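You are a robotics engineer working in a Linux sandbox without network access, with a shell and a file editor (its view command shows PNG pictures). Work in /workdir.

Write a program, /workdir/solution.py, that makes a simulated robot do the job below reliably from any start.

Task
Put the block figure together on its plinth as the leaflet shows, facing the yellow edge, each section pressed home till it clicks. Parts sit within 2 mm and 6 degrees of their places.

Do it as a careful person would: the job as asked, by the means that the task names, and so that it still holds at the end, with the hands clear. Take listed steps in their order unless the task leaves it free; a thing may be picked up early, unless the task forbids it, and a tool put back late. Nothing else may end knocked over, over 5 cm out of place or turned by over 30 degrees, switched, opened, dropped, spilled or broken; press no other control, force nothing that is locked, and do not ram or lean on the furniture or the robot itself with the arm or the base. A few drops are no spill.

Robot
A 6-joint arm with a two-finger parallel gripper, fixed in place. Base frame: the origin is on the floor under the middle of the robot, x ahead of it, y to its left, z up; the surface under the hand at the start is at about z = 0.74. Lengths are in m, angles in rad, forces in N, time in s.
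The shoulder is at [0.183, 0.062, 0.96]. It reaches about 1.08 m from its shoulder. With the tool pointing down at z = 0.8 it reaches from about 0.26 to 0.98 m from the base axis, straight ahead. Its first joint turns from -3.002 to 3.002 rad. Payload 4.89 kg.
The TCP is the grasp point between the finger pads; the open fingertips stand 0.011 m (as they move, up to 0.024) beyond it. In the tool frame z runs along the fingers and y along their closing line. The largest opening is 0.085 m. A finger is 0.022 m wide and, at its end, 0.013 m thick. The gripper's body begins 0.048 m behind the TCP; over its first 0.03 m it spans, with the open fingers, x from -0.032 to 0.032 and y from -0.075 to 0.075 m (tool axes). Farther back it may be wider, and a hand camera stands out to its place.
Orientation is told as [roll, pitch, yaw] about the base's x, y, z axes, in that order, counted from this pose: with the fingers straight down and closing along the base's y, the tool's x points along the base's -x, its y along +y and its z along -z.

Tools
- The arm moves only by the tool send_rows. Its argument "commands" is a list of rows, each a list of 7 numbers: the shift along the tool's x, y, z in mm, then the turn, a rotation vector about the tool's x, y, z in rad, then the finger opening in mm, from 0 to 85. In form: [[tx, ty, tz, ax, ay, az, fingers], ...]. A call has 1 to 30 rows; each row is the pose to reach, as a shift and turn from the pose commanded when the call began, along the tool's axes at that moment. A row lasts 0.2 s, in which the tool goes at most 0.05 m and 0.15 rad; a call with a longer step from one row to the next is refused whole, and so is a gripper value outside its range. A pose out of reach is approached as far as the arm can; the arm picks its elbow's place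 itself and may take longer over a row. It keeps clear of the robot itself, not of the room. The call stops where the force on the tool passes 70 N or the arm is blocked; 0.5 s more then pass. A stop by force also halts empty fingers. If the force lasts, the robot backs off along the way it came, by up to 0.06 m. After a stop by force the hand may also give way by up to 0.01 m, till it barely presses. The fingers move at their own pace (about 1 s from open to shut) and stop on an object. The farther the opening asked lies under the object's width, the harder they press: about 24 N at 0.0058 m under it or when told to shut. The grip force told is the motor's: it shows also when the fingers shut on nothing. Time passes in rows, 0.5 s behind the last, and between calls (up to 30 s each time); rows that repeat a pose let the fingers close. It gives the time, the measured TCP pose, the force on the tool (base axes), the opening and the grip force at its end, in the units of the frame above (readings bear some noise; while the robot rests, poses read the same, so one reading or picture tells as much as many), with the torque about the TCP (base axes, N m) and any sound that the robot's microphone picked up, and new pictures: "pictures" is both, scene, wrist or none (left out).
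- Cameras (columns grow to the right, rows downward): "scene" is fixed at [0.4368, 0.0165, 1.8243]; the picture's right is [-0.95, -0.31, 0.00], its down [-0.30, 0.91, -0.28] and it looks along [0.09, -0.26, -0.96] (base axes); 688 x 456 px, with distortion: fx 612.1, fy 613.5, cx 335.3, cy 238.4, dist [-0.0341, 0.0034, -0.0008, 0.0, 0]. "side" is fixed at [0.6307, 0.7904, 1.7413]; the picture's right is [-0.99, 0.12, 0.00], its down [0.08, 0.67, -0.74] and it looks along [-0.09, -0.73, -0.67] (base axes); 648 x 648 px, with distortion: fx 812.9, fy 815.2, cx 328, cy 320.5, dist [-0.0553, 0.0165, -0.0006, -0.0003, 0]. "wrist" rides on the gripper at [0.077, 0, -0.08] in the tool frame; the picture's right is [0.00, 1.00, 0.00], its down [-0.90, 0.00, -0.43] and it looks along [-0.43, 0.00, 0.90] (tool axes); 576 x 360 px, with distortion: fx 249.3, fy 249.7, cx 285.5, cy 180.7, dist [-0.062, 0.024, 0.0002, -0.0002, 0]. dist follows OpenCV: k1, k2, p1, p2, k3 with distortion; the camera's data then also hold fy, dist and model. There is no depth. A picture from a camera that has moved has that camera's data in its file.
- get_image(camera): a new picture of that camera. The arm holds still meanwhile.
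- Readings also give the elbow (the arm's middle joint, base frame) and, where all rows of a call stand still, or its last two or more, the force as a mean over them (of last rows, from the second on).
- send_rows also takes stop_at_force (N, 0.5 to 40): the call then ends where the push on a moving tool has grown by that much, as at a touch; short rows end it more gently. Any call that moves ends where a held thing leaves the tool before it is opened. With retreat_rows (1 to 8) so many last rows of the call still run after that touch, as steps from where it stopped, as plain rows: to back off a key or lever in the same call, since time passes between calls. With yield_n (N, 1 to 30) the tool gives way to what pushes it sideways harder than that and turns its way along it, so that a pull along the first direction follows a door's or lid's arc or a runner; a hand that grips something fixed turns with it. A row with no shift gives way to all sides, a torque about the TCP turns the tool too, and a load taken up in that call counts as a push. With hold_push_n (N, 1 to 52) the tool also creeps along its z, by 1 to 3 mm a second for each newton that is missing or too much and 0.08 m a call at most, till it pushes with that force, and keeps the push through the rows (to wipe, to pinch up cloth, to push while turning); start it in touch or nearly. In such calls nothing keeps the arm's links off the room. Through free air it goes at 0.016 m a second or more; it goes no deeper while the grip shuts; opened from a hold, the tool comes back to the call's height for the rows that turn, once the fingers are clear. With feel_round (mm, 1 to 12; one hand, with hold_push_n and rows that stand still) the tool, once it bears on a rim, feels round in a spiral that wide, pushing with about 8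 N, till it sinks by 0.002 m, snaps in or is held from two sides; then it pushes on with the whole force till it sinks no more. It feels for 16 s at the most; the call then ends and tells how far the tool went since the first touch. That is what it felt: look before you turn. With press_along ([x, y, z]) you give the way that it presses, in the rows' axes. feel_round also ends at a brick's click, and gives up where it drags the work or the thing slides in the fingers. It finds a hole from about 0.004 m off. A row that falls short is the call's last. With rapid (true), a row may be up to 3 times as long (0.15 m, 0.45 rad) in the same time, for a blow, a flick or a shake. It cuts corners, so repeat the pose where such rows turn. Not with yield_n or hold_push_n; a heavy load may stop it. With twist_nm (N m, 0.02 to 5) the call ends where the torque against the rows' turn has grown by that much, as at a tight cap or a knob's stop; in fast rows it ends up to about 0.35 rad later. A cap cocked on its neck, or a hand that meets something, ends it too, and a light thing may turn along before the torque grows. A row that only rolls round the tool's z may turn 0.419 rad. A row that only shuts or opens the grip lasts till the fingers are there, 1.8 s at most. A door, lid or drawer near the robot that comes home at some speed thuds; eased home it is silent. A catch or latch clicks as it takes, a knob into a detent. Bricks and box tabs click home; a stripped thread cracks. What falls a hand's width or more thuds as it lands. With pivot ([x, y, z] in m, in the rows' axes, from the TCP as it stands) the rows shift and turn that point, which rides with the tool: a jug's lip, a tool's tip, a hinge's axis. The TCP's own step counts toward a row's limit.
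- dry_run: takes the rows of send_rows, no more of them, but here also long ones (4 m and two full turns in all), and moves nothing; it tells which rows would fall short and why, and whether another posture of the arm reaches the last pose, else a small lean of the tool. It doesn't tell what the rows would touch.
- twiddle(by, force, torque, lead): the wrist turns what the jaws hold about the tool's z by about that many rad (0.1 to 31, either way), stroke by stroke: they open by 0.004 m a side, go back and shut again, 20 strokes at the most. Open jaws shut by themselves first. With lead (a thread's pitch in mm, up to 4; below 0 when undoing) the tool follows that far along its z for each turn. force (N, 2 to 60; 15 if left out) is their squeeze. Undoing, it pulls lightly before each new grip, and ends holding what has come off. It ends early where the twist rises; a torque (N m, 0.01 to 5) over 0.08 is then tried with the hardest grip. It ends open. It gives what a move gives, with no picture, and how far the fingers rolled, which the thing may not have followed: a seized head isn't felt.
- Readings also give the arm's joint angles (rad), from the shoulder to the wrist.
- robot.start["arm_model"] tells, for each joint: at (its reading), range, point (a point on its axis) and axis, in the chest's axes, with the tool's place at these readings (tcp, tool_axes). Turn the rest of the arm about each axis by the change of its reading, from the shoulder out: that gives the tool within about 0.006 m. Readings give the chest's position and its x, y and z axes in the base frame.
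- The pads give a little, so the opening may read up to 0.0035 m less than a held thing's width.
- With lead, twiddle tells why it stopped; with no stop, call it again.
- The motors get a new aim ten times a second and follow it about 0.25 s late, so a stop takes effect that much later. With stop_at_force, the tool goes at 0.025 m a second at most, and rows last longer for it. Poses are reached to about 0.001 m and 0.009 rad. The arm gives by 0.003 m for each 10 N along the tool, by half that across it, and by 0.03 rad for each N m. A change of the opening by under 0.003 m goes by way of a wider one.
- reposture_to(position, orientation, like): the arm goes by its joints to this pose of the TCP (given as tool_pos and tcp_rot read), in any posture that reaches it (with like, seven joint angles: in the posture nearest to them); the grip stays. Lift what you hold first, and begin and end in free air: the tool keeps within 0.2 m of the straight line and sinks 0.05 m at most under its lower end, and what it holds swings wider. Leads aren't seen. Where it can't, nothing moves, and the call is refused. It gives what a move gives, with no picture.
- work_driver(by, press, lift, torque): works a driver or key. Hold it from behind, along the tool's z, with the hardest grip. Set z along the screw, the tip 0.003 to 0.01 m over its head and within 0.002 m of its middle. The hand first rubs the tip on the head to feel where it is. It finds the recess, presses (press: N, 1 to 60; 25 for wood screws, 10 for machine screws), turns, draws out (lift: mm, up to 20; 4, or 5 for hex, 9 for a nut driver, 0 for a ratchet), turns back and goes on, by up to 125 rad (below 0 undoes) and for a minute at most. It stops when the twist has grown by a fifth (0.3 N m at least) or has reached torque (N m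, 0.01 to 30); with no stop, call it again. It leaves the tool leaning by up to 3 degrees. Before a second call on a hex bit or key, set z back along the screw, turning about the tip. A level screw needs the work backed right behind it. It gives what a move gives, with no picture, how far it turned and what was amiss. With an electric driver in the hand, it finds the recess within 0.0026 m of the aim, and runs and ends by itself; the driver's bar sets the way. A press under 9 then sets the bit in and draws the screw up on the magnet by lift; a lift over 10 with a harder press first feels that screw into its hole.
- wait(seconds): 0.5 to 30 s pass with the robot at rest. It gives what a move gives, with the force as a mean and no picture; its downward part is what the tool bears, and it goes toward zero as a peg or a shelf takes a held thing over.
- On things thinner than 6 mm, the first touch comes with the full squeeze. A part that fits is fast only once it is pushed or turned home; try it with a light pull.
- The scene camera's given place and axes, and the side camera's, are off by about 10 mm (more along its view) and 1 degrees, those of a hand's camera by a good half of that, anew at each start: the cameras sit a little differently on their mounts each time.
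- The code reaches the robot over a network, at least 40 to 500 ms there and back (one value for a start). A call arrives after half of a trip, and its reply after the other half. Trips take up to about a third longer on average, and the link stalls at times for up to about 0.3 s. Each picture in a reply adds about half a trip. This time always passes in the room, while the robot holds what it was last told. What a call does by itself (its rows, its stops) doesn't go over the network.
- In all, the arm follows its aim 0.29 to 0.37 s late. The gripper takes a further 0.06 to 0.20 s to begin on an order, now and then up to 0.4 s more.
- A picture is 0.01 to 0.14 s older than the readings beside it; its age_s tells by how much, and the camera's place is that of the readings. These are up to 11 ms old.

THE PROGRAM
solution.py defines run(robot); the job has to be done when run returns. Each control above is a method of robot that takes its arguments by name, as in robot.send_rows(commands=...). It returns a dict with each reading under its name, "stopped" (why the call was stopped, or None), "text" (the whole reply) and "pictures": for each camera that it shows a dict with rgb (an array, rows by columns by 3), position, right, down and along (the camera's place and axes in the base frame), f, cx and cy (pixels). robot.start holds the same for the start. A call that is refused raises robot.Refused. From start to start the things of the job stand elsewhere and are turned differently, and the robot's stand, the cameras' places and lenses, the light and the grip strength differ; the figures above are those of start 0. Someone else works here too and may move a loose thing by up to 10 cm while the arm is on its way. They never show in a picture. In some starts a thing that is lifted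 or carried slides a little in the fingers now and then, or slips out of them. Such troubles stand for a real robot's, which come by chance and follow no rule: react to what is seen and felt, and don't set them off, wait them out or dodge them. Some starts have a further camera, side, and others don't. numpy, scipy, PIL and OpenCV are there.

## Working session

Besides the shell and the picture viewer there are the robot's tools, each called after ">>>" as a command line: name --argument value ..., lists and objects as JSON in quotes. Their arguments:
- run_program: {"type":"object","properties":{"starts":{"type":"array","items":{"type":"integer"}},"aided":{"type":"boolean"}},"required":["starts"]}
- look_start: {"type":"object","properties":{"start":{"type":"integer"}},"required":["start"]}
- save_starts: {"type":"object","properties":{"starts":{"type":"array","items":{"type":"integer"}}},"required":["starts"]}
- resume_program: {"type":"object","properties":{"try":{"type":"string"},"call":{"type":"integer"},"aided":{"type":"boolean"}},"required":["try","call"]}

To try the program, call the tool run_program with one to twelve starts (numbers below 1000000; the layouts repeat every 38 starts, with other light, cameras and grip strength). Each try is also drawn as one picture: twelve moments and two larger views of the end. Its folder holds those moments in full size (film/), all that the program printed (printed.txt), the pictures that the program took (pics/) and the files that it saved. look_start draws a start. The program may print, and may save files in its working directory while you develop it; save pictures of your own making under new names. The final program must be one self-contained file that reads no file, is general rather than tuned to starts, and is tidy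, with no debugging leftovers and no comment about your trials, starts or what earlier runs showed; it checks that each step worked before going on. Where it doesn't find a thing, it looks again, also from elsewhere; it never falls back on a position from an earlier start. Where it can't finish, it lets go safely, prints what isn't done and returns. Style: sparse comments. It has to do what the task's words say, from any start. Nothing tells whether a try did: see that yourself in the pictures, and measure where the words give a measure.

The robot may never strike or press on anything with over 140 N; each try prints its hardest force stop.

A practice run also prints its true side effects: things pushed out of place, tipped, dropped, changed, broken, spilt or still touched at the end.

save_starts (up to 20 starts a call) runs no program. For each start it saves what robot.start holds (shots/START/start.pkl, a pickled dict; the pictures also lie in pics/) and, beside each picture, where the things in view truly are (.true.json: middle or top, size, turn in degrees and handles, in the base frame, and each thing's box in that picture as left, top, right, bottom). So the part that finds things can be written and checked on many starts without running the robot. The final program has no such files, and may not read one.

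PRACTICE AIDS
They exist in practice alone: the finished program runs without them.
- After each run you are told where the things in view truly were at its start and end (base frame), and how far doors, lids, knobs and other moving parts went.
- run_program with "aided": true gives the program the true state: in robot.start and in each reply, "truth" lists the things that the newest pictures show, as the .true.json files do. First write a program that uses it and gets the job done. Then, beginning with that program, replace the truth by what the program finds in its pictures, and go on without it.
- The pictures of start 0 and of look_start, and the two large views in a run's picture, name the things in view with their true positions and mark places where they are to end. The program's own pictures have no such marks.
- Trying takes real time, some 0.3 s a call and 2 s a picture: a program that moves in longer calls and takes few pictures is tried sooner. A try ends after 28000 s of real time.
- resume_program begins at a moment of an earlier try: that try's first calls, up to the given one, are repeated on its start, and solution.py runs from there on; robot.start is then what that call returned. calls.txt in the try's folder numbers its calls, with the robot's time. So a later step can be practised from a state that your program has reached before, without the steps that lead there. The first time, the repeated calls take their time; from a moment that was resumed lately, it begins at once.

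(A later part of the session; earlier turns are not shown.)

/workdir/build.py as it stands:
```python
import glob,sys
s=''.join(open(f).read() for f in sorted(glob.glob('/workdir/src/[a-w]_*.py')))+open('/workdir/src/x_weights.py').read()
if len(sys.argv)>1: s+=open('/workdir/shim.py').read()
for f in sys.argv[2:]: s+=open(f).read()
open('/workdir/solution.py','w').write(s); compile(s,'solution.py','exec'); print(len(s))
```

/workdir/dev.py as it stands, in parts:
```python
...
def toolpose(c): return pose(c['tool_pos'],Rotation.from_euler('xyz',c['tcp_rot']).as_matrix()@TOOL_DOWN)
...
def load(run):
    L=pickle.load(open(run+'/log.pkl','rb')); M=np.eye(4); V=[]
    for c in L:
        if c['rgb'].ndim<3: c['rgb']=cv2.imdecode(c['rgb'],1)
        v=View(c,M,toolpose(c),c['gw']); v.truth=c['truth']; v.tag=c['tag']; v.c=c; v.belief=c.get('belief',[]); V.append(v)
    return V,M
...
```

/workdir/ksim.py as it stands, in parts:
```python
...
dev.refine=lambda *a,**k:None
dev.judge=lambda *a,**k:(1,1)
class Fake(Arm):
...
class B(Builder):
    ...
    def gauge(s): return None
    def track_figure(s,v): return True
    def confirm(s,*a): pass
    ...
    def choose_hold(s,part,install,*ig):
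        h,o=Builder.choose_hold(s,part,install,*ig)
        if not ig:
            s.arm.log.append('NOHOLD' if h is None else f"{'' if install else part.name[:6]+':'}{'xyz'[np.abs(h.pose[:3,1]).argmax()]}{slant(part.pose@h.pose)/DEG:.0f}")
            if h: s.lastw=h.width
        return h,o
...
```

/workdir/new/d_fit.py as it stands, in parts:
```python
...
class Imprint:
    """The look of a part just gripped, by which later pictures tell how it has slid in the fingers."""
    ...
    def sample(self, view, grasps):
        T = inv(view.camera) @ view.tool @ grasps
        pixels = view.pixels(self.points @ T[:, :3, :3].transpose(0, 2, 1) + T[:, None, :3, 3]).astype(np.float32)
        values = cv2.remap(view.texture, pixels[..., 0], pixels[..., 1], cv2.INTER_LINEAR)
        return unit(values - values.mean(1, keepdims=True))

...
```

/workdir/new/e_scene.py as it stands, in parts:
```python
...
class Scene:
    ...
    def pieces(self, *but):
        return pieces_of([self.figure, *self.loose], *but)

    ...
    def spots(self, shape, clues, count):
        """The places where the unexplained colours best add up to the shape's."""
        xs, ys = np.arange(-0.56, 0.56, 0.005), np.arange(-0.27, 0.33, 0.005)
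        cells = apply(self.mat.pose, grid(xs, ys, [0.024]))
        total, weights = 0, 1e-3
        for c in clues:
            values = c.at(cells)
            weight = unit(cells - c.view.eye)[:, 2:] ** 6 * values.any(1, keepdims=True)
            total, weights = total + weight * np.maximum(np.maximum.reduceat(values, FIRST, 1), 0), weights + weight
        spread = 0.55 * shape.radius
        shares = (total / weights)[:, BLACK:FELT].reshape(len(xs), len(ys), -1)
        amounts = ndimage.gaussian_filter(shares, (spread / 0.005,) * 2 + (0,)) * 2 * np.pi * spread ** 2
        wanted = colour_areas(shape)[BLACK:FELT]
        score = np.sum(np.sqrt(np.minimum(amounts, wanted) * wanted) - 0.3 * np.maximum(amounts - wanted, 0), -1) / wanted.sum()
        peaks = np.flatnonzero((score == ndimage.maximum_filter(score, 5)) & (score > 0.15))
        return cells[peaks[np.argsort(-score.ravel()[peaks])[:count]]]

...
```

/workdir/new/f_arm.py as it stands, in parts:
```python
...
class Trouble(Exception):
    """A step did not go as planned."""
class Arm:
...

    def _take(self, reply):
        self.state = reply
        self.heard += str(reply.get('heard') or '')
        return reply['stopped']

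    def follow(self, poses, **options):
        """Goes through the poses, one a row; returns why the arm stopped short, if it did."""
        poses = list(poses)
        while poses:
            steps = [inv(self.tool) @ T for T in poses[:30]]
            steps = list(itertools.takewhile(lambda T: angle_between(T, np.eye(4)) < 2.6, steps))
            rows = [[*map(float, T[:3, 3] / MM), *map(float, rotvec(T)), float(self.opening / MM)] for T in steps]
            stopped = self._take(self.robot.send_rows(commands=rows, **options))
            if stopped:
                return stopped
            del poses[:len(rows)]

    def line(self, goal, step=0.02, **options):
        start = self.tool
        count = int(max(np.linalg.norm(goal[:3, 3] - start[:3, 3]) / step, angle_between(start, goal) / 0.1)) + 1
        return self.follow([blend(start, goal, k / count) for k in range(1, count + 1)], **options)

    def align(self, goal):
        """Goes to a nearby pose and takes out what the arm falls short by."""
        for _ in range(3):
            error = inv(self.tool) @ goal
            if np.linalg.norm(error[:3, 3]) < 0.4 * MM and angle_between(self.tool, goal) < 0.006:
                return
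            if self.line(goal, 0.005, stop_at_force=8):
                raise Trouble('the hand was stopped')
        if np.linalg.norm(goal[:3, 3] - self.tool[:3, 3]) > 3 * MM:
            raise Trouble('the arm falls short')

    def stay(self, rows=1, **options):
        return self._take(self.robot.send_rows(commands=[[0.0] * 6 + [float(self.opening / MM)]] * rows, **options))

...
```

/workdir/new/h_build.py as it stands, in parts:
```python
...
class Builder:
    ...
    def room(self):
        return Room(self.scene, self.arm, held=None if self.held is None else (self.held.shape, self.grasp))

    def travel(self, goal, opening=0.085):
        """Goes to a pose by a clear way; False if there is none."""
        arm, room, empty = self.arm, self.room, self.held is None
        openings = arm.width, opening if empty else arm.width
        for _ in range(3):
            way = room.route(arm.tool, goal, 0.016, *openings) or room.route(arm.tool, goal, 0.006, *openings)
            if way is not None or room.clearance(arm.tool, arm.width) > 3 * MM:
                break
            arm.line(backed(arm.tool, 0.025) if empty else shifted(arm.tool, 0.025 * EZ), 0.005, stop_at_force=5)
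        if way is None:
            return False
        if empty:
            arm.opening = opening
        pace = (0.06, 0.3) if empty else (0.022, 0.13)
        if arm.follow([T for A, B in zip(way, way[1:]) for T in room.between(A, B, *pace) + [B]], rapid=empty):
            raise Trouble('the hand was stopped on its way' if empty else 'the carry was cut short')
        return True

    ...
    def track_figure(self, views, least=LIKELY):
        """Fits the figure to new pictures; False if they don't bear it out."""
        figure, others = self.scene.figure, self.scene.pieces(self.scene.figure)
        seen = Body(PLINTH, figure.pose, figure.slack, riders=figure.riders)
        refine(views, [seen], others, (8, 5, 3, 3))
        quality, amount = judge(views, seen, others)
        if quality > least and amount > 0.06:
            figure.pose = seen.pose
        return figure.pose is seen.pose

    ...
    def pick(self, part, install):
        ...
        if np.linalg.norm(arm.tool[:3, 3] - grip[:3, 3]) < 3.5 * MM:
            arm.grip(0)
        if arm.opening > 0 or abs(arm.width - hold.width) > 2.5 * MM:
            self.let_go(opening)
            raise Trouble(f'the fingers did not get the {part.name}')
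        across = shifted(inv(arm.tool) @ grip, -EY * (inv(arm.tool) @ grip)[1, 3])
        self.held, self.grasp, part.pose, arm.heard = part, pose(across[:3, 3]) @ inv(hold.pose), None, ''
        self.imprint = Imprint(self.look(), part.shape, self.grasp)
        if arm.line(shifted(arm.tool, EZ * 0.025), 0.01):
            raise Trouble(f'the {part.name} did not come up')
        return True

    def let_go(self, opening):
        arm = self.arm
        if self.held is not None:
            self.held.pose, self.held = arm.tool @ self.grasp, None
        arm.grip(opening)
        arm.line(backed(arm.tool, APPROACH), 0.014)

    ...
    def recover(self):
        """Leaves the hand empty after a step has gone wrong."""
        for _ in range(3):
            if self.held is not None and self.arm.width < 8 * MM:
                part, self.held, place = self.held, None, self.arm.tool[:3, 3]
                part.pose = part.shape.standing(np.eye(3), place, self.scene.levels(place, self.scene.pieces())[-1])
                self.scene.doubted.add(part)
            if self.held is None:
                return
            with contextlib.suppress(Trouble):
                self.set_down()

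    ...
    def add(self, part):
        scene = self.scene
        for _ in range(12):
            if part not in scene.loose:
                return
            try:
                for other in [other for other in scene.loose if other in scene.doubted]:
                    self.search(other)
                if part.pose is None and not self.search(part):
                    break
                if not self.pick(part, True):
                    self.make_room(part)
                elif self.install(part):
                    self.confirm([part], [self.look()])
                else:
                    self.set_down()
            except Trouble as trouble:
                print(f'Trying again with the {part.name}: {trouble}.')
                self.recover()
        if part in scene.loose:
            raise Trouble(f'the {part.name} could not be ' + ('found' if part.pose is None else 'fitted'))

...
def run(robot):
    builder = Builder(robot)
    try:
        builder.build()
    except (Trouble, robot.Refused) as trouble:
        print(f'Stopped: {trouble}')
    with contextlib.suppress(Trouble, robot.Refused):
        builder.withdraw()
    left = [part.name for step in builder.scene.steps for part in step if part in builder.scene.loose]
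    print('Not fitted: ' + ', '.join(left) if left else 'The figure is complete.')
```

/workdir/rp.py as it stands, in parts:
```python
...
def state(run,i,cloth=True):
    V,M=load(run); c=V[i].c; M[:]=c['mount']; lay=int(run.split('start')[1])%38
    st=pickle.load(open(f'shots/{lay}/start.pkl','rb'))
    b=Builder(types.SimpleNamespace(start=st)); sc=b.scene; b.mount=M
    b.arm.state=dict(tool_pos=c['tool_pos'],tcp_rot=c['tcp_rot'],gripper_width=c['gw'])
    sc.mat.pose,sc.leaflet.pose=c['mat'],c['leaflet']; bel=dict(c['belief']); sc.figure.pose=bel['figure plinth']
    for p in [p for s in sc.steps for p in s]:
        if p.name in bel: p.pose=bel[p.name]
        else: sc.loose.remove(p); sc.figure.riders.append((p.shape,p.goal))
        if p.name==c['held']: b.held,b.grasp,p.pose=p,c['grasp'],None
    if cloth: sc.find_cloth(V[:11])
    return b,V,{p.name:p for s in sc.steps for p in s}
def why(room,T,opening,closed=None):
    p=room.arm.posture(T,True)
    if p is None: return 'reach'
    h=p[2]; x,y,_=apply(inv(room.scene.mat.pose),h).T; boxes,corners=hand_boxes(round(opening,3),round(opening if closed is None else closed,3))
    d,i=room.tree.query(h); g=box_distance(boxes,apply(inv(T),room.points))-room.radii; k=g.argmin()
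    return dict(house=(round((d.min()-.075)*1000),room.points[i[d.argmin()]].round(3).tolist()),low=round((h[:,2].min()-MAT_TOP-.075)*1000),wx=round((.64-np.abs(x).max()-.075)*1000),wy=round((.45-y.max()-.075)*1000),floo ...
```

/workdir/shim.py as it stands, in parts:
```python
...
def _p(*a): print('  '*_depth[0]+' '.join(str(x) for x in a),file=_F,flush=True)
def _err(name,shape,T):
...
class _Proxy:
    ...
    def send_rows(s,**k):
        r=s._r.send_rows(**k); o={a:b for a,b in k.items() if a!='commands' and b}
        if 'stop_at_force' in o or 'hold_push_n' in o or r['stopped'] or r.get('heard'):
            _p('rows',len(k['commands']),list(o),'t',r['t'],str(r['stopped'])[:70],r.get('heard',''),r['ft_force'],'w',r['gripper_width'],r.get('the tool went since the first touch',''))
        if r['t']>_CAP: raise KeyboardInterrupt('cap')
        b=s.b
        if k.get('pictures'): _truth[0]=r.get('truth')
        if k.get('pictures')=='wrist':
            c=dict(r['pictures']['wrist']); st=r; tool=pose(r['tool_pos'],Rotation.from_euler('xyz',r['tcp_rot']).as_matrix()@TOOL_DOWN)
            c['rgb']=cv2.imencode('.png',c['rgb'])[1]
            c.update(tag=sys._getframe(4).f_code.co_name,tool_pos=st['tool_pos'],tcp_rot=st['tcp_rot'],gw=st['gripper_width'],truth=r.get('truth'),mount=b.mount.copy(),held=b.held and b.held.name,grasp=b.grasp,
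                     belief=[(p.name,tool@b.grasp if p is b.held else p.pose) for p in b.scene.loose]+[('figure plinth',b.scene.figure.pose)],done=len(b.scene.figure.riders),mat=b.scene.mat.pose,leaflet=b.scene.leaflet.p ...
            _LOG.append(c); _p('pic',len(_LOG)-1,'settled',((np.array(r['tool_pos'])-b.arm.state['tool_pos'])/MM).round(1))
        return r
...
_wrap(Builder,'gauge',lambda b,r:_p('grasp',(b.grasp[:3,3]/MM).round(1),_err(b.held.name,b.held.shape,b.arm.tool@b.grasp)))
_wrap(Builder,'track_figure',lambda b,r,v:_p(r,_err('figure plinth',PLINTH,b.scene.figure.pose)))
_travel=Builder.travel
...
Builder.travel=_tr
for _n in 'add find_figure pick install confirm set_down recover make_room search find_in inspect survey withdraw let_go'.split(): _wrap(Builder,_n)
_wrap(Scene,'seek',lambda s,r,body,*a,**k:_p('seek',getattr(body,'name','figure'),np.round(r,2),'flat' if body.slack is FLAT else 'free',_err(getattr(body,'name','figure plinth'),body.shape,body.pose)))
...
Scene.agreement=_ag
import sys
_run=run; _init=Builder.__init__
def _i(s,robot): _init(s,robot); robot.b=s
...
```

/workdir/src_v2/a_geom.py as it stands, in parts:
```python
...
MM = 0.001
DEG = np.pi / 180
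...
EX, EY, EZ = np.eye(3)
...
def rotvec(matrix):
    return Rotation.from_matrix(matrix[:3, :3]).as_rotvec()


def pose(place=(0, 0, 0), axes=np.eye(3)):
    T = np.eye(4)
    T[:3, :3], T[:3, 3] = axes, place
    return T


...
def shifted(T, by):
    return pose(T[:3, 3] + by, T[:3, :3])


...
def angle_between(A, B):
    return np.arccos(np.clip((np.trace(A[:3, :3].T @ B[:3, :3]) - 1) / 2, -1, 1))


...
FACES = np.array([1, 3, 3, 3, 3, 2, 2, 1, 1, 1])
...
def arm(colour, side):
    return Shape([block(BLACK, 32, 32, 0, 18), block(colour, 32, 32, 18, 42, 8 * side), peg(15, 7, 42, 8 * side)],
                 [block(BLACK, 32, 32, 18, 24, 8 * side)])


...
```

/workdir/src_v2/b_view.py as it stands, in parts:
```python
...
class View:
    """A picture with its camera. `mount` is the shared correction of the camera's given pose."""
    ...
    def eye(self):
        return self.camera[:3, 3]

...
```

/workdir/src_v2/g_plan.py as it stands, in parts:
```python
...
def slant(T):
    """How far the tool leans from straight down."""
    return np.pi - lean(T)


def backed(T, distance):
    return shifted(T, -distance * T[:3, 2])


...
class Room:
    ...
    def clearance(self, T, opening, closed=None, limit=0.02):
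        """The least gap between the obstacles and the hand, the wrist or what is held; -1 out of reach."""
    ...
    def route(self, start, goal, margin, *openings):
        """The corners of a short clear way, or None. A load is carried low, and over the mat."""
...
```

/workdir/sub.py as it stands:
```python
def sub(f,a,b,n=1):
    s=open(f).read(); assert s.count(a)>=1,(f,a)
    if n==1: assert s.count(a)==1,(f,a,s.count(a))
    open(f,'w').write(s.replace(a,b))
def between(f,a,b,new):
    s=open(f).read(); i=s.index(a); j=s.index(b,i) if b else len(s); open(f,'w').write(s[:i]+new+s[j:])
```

```bash
cd /workdir; cat tr4.log; pkill -f train.py; sleep 1; cp net4.npy net4a.npy; export OPENBLAS_NUM_THREADS=1 MALLOC_TRIM_THRESHOLD_=1000000000 MALLOC_MMAP_THRESHOLD_=33554432 MALLOC_TOP_PAD_=67108864; DECAY=.45 nohup python3 train.py net4a.npy net4.npy 7200 0.002 'ds/scene*.npy=1' 'ds/014*.npy=1.2' 'ds/01[23]*.npy=1.1' 'ds/*.npy=1' > tr4.log 2>&1 &
cd /workdir; cp new/* src/; python3 - <<'E'
from sub import *
sub('dev.py',"v=View(c,M,toolpose(c),c['gw'])","v=View(c,M,toolpose(c)@c['lens'] if 'lens' in c else None,toolpose(c),c['gw'])")
sub('shim.py',"mount=b.mount.copy(),","mount=b.mount.copy(),lens=b.lens,")
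sub('shim.py',"lambda b,r,v:_p(r,_err('figure","lambda b,r,v,*a:_p(r,_err('figure")
sub('shim.py',"'add find_figure pick","'add find_figure sight_figure pick")
sub('shim.py',"import sys\n_run","""_fo=Imprint.follow
def _follow(s,view,grasp):
    g=_fo(s,view,grasp); _p('imprint',len(s.points),'moved',((g[:3,3]-grasp[:3,3])/MM).round(1),round(angle_between(g,grasp)/DEG,1),'like',None if s.pattern is None else round(float(s.sample(view,g[None])[0]@s.pattern),2),'KEPT' if g is grasp else ''); return g
Imprint.follow=_follow
import sys
_run""")
sub('ksim.py',"dev.judge=","dev.Imprint=lambda *a:None\ndev.judge=")
sub('ksim.py',"def track_figure(s,v)","def track_figure(s,v,*a)")
sub('rp.py',"sc=b.scene; b.mount=M","sc=b.scene; b.mount=M; b.lens=c.get('lens',b.lens)")
E
sleep 75; cat tr4.log; top -bn1 | head -10 | tail -8; cat > t1.py <<'E'
from rp import *
b,V,P=state('runs/014_start87',22); sc=b.scene
for dz in (-.025,0,.02,.05): print(why(b.room,shifted(b.arm.tool,EZ*dz),b.arm.width))
print(len(sc.cloth),sc.cloth[:,2].max())
b,V,P=state('runs/014_start93',29); sc=b.scene; p=P['hip section']; h,o=b.choose_hold(p,True); print(h,o,h and slant(p.pose@h.pose)/DEG)
E
python3 t1.py
```

```text
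176 60 0.3123
1475 420 0.3235
2669 780 0.3159
387 60 0.3066
%Cpu(s): 88.4 us,  4.7 sy,  0.0 ni,  7.0 id,  0.0 wa,  0.0 hi,  0.0 si,  0.0 st 
MiB Mem :   3987.3 total,   1785.0 free,    459.5 used,   1982.8 buff/cache     
MiB Swap:      0.0 total,      0.0 free,      0.0 used.   3527.7 avail Mem 

  PID USER      PR  NI    VIRT    RES    SHR S  %CPU  %MEM     TIME+ COMMAND
 5631 agent     20   0  400964 120620  46436 R  80.5   3.0   1:04.42 python3.13
 5635 agent     20   0  400964  98716  22228 S  80.5   2.4   1:04.54 python3.13
  441 root      20   0   29300  23204   5640 R  18.9   0.6  21:21.76 python3.13
{'house': (157, [0.422, -0.353, 0.78]), 'low': 178, 'wx': 187, 'wy': 525, 'floor': 12, 'hand': (14, [0.441, -0.429, 0.748], [-0.025, -0.036, 0.022])}
{'house': (181, [0.438, -0.336, 0.779]), 'low': 203, 'wx': 187, 'wy': 525, 'floor': 37, 'hand': (31, [0.456, -0.457, 0.764], [-0.016, -0.065, 0.034])}
{'house': (200, [0.438, -0.336, 0.779]), 'low': 223, 'wx': 187, 'wy': 525, 'floor': 57, 'hand': (43, [0.462, -0.451, 0.767], [-0.028, -0.066, 0.048])}
{'house': (229, [0.438, -0.336, 0.779]), 'low': 253, 'wx': 187, 'wy': 525, 'floor': 87, 'hand': (64, [0.463, -0.462, 0.775], [-0.027, -0.074, 0.072])}
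1585 0.785196959018554
Hold(pose=array([[ 9.65925826e-01,  1.18291797e-16, -2.58819045e-01,
         1.30372328e-02],
       [ 1.22464680e-16, -1.00000000e+00,  0.00000000e+00,
         0.00000000e+00],
       [-2.58819045e-01, -3.16961915e-17, -9.65925826e-01,
         2.76822856e-02],
       [ 0.00000000e+00,  0.00000000e+00,  0.00000000e+00,
         1.00000000e+00]]), width=np.float64(0.048), cost=np.float64(1.67255826354795)) 0.062 15.000199739262209
```

```bash
cd /workdir; cat runs/01[124]_*/trace.txt | grep "feel_round" | sed -E 's/.* t [0-9.]+ //; s/row [0-9]+//; s/\[[-0-9., e]*\]//g; s/w 0\.[0-9]+//' | sort | uniq -c | sort -rn | head; cat runs/01[124]_*/trace.txt | grep -A1 "rows [0-9]* \['stop_at_force'\].*snap" | grep -c snap; cat runs/01[124]_*/trace.txt | grep -o "thud\|crack\|click\|snap" | sort | uniq -c; grep -h -B3 -A3 "feel_round.* None" runs/01[24]_*/trace.txt | grep "feel_round" | cut -c1-170 | head -20; sed -n 20,32p runs/014_start84/calls.txt | cut -c1-300
```

```text
     74 stopped in : it sank and bears again, or is held from two sides;  snap   
      5 None    
      4 stopped in : it sank and bears again, or is held from two sides;     
71
    145 snap
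     23 thud
    rows 5 ['hold_push_n', 'press_along', 'feel_round'] t 1291.3 None  [3.0, 2.9, 0.8] w 0.0238 [0.0061, 0.0039, -0.0059]
    rows 5 ['hold_push_n', 'press_along', 'feel_round'] t 886.9 None  [-0.5, 0.8, 8.5] w 0.0243 [-0.0017, 0.0016, -0.0002]
20 39.8 s send_rows
21 40.9 s send_rows
22 43.7 s send_rows
23 44.8 s send_rows
24 78.1 s send_rows
25 79.2 s send_rows
26 82.7 s send_rows
27 83.7 s send_rows
28 88.9 s send_rows
29 90.0 s send_rows
30 91.5 s send_rows
31 92.6 s send_rows
32 93.6 s send_rows
```

```bash
cd /workdir; python3 - <<'E'
from sub import *
f='src/h_build.py'
between(f,"        for _ in range(3):\n            way = room.route","        if empty:\n",'''        for last in (False, False, True):
            cramped = room.clearance(arm.tool, *openings) < 2 * MM and not last
            if not (cramped and empty and abs(opening - arm.width) > 3 * MM):
                way = room.route(arm.tool, goal, 0.016, *openings) or room.route(arm.tool, goal, 0.006, *openings)
                if way is not None or not cramped:
                    break
            arm.line(backed(arm.tool, 0.025) if empty else shifted(arm.tool, 0.025 * EZ), 0.005, stop_at_force=5)
        if way is None:
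            return False
''')
sub(f,'''        figure, others = self.scene.figure, self.scene.pieces(self.scene.figure)
''','''        if not views:
            return False
        figure, others = self.scene.figure, self.scene.pieces(self.scene.figure)
''')
sub(f,'''        if arm.line(shifted(arm.tool, EZ * 0.025), 0.01):
''','''        if arm.line(shifted(arm.tool, EZ * 0.025), 0.005, stop_at_force=8):
            if arm.width > 8 * MM:
                arm.line(grip, 0.004, stop_at_force=3)
                self.let_go(opening)
''')
sub(f,"except (Trouble, robot.Refused) as trouble:","except Trouble as trouble:")
sub(f,"contextlib.suppress(Trouble, robot.Refused)","contextlib.suppress(Trouble)")
f='src/f_arm.py'
sub(f,'''    def _take(self, reply):
        self.state = reply
        self.heard += str(reply.get('heard') or '')
        return reply['stopped']
''','''    def _send(self, steps, **options):
        rows = [[*map(float, T[:3, 3] / MM), *map(float, rotvec(T)), float(self.opening / MM)] for T in steps]
        try:
            self.state = self.robot.send_rows(commands=rows, **options)
        except self.robot.Refused as refusal:
            raise Trouble(f'a move was refused ({refusal})') from refusal
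        self.heard += str(self.state.get('heard') or '')
        return self.state['stopped']
''')
sub(f,'''            rows = [[*map(float, T[:3, 3] / MM), *map(float, rotvec(T)), float(self.opening / MM)] for T in steps]
            stopped = self._take(self.robot.send_rows(commands=rows, **options))
            if stopped:
                return stopped
            del poses[:len(rows)]
''','''            stopped = self._send(steps, **options)
            if stopped:
                return stopped
            del poses[:len(steps)]
''')
sub(f,"return self._take(self.robot.send_rows(commands=[[0.0] * 6 + [float(self.opening / MM)]] * rows, **options))","return self._send([np.eye(4)] * rows, **options)")
sub('src/e_scene.py',"total, weights = 0, 1e-3","total, weights = np.zeros((len(cells), len(FACES))), 1e-3")
sub('shim.py',"sys._getframe(4).f_code.co_name","sys._getframe(5).f_code.co_name")
E
cat tr4.log
```

```text
387 60 0.3066
```

```bash
cd /workdir; python3 build.py dev; cat tr4.log
```

```text
146810
387 60 0.3066
2262 420 0.3084
```

>>> run_program --starts '[87,93,86]' --aided true

```text
start 87: the program ran to its end; ended at 870 s after 402 calls; force stops 0; side effects: none; picture: runs/015_start87/film.png
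truly, at the start (base frame, m): figure plinth middle [0.655, -0.261, 0.765], turned -154.0 degrees; white-booted leg middle [0.819, -0.191, 0.771], turned -85.0 degrees; red-booted leg middle [0.389, -0.437, 0.756], turned -40.0 degrees; hip section middle [0.577, -0.392, 0.762], turned -116.0 degrees; belly section middle [0.951, 0.084, 0.754], turned 67.0 degrees; chest section middle [0.792, -0.325, 0.765], turned -141.0 degrees; neck section middle [0.474, -0.475, 0.759], turned -45.0 degrees; snout section middle [0.681, -0.428, 0.762], turned 19.0 degrees; brow section middle [0.926, -0.055, 0.765], turned 132.0 degrees; little crown middle [0.747, -0.158, 0.76], turned 46.0 degrees; figure ear middle [0.987, 0.021, 0.752], turned -12.0 degrees; figure ear middle [0.508, -0.352, 0.76], turned 96.0 degrees; white-sleeved arm middle [0.617, -0.594, 0.774], turned -3.0 degrees; red-sleeved arm middle [0.779, -0.016, 0.774], turned 64.0 degrees; white figure hand middle [0.904, -0.118, 0.763], turned 131.0 degrees; red figure hand middle [0.424, -0.338, 0.76], turned -41.0 degrees
truly, at the end (base frame, m): figure plinth middle [0.655, -0.261, 0.765], turned -154.0 degrees; white-booted leg middle [0.672, -0.243, 0.795], turned -154.0 degrees; red-booted leg middle [0.63, -0.264, 0.795], turned -154.0 degrees; hip section middle [0.654, -0.261, 0.822], turned -154.0 degrees; belly section middle [0.654, -0.261, 0.84], turned 26.0 degrees; chest section middle [0.654, -0.261, 0.861], turned -155.0 degrees; neck section middle [0.654, -0.261, 0.882], turned 26.0 degrees; snout section middle [0.653, -0.257, 0.9], turned -155.0 degrees; brow section middle [0.654, -0.261, 0.921], turned -155.0 degrees; little crown middle [0.654, -0.261, 0.941], turned -155.0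 degrees; figure ear middle [0.622, -0.276, 0.941], turned 25.0 degrees; figure ear middle [0.687, -0.246, 0.941], turned 115.0 degrees; white-sleeved arm middle [0.716, -0.232, 0.894], turned -154.0 degrees; red-sleeved arm middle [0.593, -0.29, 0.894], turned -153.0 degrees; white figure hand middle [0.719, -0.23, 0.925], turned -154.0 degrees; red figure hand middle [0.589, -0.292, 0.925], turned 25.0 degrees
The figure is complete.
t 870.1 cpu 202 pics 109

start 93: the program ran to its end; ended at 1003 s after 448 calls; force stops 0; side effects: none; picture: runs/015_start93/film.png
truly, at the start (base frame, m): figure plinth middle [0.677, -0.258, 0.765], turned 110.0 degrees; white-booted leg middle [0.807, -0.061, 0.771], turned 116.0 degrees; red-booted leg middle [0.526, -0.43, 0.771], turned 125.0 degrees; hip section middle [0.652, -0.656, 0.76], turned 165.0 degrees; belly section middle [0.868, -0.161, 0.762], turned -50.0 degrees; chest section middle [0.792, -0.396, 0.765], turned -141.0 degrees; neck section middle [0.514, -0.567, 0.762], turned 27.0 degrees; snout section middle [0.687, -0.547, 0.762], turned 111.0 degrees; brow section middle [1.022, -0.2, 0.765], turned -12.0 degrees; little crown middle [0.899, -0.258, 0.76], turned 39.0 degrees; figure ear middle [0.846, -0.291, 0.76], turned 159.0 degrees; figure ear middle [0.49, -0.36, 0.76], turned -48.0 degrees; white-sleeved arm middle [0.918, -0.354, 0.774], turned 66.0 degrees; red-sleeved arm middle [0.891, 0.007, 0.766], turned -30.0 degrees; white figure hand middle [0.7, -0.098, 0.752], turned 61.0 degrees; red figure hand middle [0.829, -0.202, 0.763], turned 135.0 degrees
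truly, at the end (base frame, m): figure plinth middle [0.677, -0.257, 0.765], turned 110.0 degrees; white-booted leg middle [0.693, -0.277, 0.795], turned 110.0 degrees; red-booted leg middle [0.676, -0.232, 0.795], turned 110.0 degrees; hip section middle [0.677, -0.257, 0.822], turned 110.0 degrees; belly section middle [0.677, -0.257, 0.84], turned 110.0 degrees; chest section middle [0.677, -0.257, 0.861], turned 110.0 degrees; neck section middle [0.677, -0.257, 0.882], turned 110.0 degrees; snout section middle [0.681, -0.256, 0.9], turned 110.0 degrees; brow section middle [0.677, -0.257, 0.921], turned 110.0 degrees; little crown middle [0.677, -0.257, 0.941], turned -70.0 degrees; figure ear middle [0.689, -0.291, 0.941], turned -160.0 degrees; figure ear middle [0.665, -0.223, 0.941], turned 21.0 degrees; white-sleeved arm middle [0.7, -0.321, 0.894], turned 110.0 degrees; red-sleeved arm middle [0.654, -0.193, 0.894], turned 110.0 degrees; white figure hand middle [0.702, -0.325, 0.926], turned -70.0 degrees; red figure hand middle [0.652, -0.189, 0.925], turned 110.0 degrees
Trying again with the belly section: the fingers did not get the belly section.
Trying again with the belly section: the belly section is not where it was.
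The figure is complete.
t 1003.3 cpu 208 pics 130

start 86: the program ran to its end; ended at 184 s after 69 calls; force stops 0; side effects: none; picture: runs/015_start86/film.png
truly, at the start (base frame, m): figure plinth middle [0.576, -0.334, 0.764], turned -50.0 degrees; white-booted leg middle [0.983, -0.352, 0.763], turned 35.0 degrees; red-booted leg middle [0.458, -0.375, 0.769], turned 19.0 degrees; hip section middle [0.433, -0.577, 0.762], turned 50.0 degrees; belly section middle [0.781, -0.246, 0.762], turned -73.0 degrees; chest section middle [0.721, -0.467, 0.765], turned -141.0 degrees; neck section middle [0.551, -0.732, 0.762], turned 158.0 degrees; snout section middle [0.627, -0.6, 0.762], turned -25.0 degrees; brow section middle [0.865, -0.334, 0.765], turned -4.0 degrees; little crown middle [0.594, -0.528, 0.76], turned -130.0 degrees; figure ear middle [0.535, -0.508, 0.76], turned 126.0 degrees; figure ear middle [0.542, -0.566, 0.76], turned -62.0 degrees; white-sleeved arm middle [0.525, -0.652, 0.774], turned -4.0 degrees; red-sleeved arm middle [0.982, -0.199, 0.76], turned 1.0 degrees; white figure hand middle [0.747, -0.081, 0.76], turned 15.0 degrees; red figure hand middle [0.358, -0.498, 0.763], turned 45.0 degrees
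truly, at the end (base frame, m): figure plinth middle [0.576, -0.334, 0.764], turned -50.0 degrees; white-booted leg middle [1.055, -0.348, 0.763], turned 36.0 degrees; red-booted leg middle [0.458, -0.375, 0.769], turned 19.0 degrees; hip section middle [0.433, -0.577, 0.762], turned 50.0 degrees; belly section middle [0.781, -0.246, 0.762], turned -73.0 degrees; chest section middle [0.721, -0.467, 0.765], turned -141.0 degrees; neck section middle [0.551, -0.732, 0.762], turned 158.0 degrees; snout section middle [0.627, -0.6, 0.762], turned -25.0 degrees; brow section middle [0.865, -0.334, 0.765], turned -4.0 degrees; little crown middle [0.594, -0.528, 0.76], turned -130.0 degrees; figure ear middle [0.535, -0.508, 0.76], turned 126.0 degrees; figure ear middle [0.542, -0.566, 0.76], turned -62.0 degrees; white-sleeved arm middle [0.525, -0.652, 0.774], turned -4.0 degrees; red-sleeved arm middle [0.982, -0.199, 0.76], turned 1.0 degrees; white figure hand middle [0.747, -0.081, 0.76], turned 15.0 degrees; red figure hand middle [0.358, -0.498, 0.763], turned 45.0 degrees
Trying again with the white-booted leg: the fingers did not get the white-booted leg.
Trying again with the white-booted leg: the white-booted leg is not where it was.
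Trying again with the white-booted leg: the fingers cannot get at the white-booted leg.
Trying again with the white-booted leg: the fingers cannot get at the white-booted leg.
Trying again with the white-booted leg: the fingers cannot get at the white-booted leg.
Trying again with the white-booted leg: the fingers cannot get at the white-booted leg.
Trying again with the white-booted leg: the fingers cannot get at the white-booted leg.
Trying again with the white-booted leg: the fingers cannot get at the white-booted leg.
Trying again with the white-booted leg: the fingers cannot get at the white-booted leg.
Trying again with the white-booted leg: the fingers cannot get at the white-booted leg.
Trying again with the white-booted leg: the fingers cannot get at the white-booted leg.
Trying again with the white-booted leg: the fingers cannot get at the white-booted leg.
Stopped: the white-booted leg could not be fitted
Not fitted: white-booted leg, red-booted leg, hip section, belly section, chest section, neck section, snout section, brow section, left ear, right ear, little crown, white-sleeved arm, red-sleeved arm, white hand, red hand
t 184.0 cpu 109 pics 30
```

```bash
cd /workdir; tail -3 tr4.log; wc -l src/*.py; ls runs | tail -8
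```

```text
5253 1140 0.3025
7088 1500 0.2957
8531 1860 0.2948
   273 src/a_geom.py
   131 src/b_view.py
    31 src/c_net.py
   202 src/d_fit.py
   189 src/e_scene.py
   107 src/f_arm.py
   268 src/g_plan.py
   403 src/h_build.py
   491 src/x_weights.py
  2095 total
014_start84
014_start86
014_start87
014_start91
014_start93
015_start86
015_start87
015_start93
```

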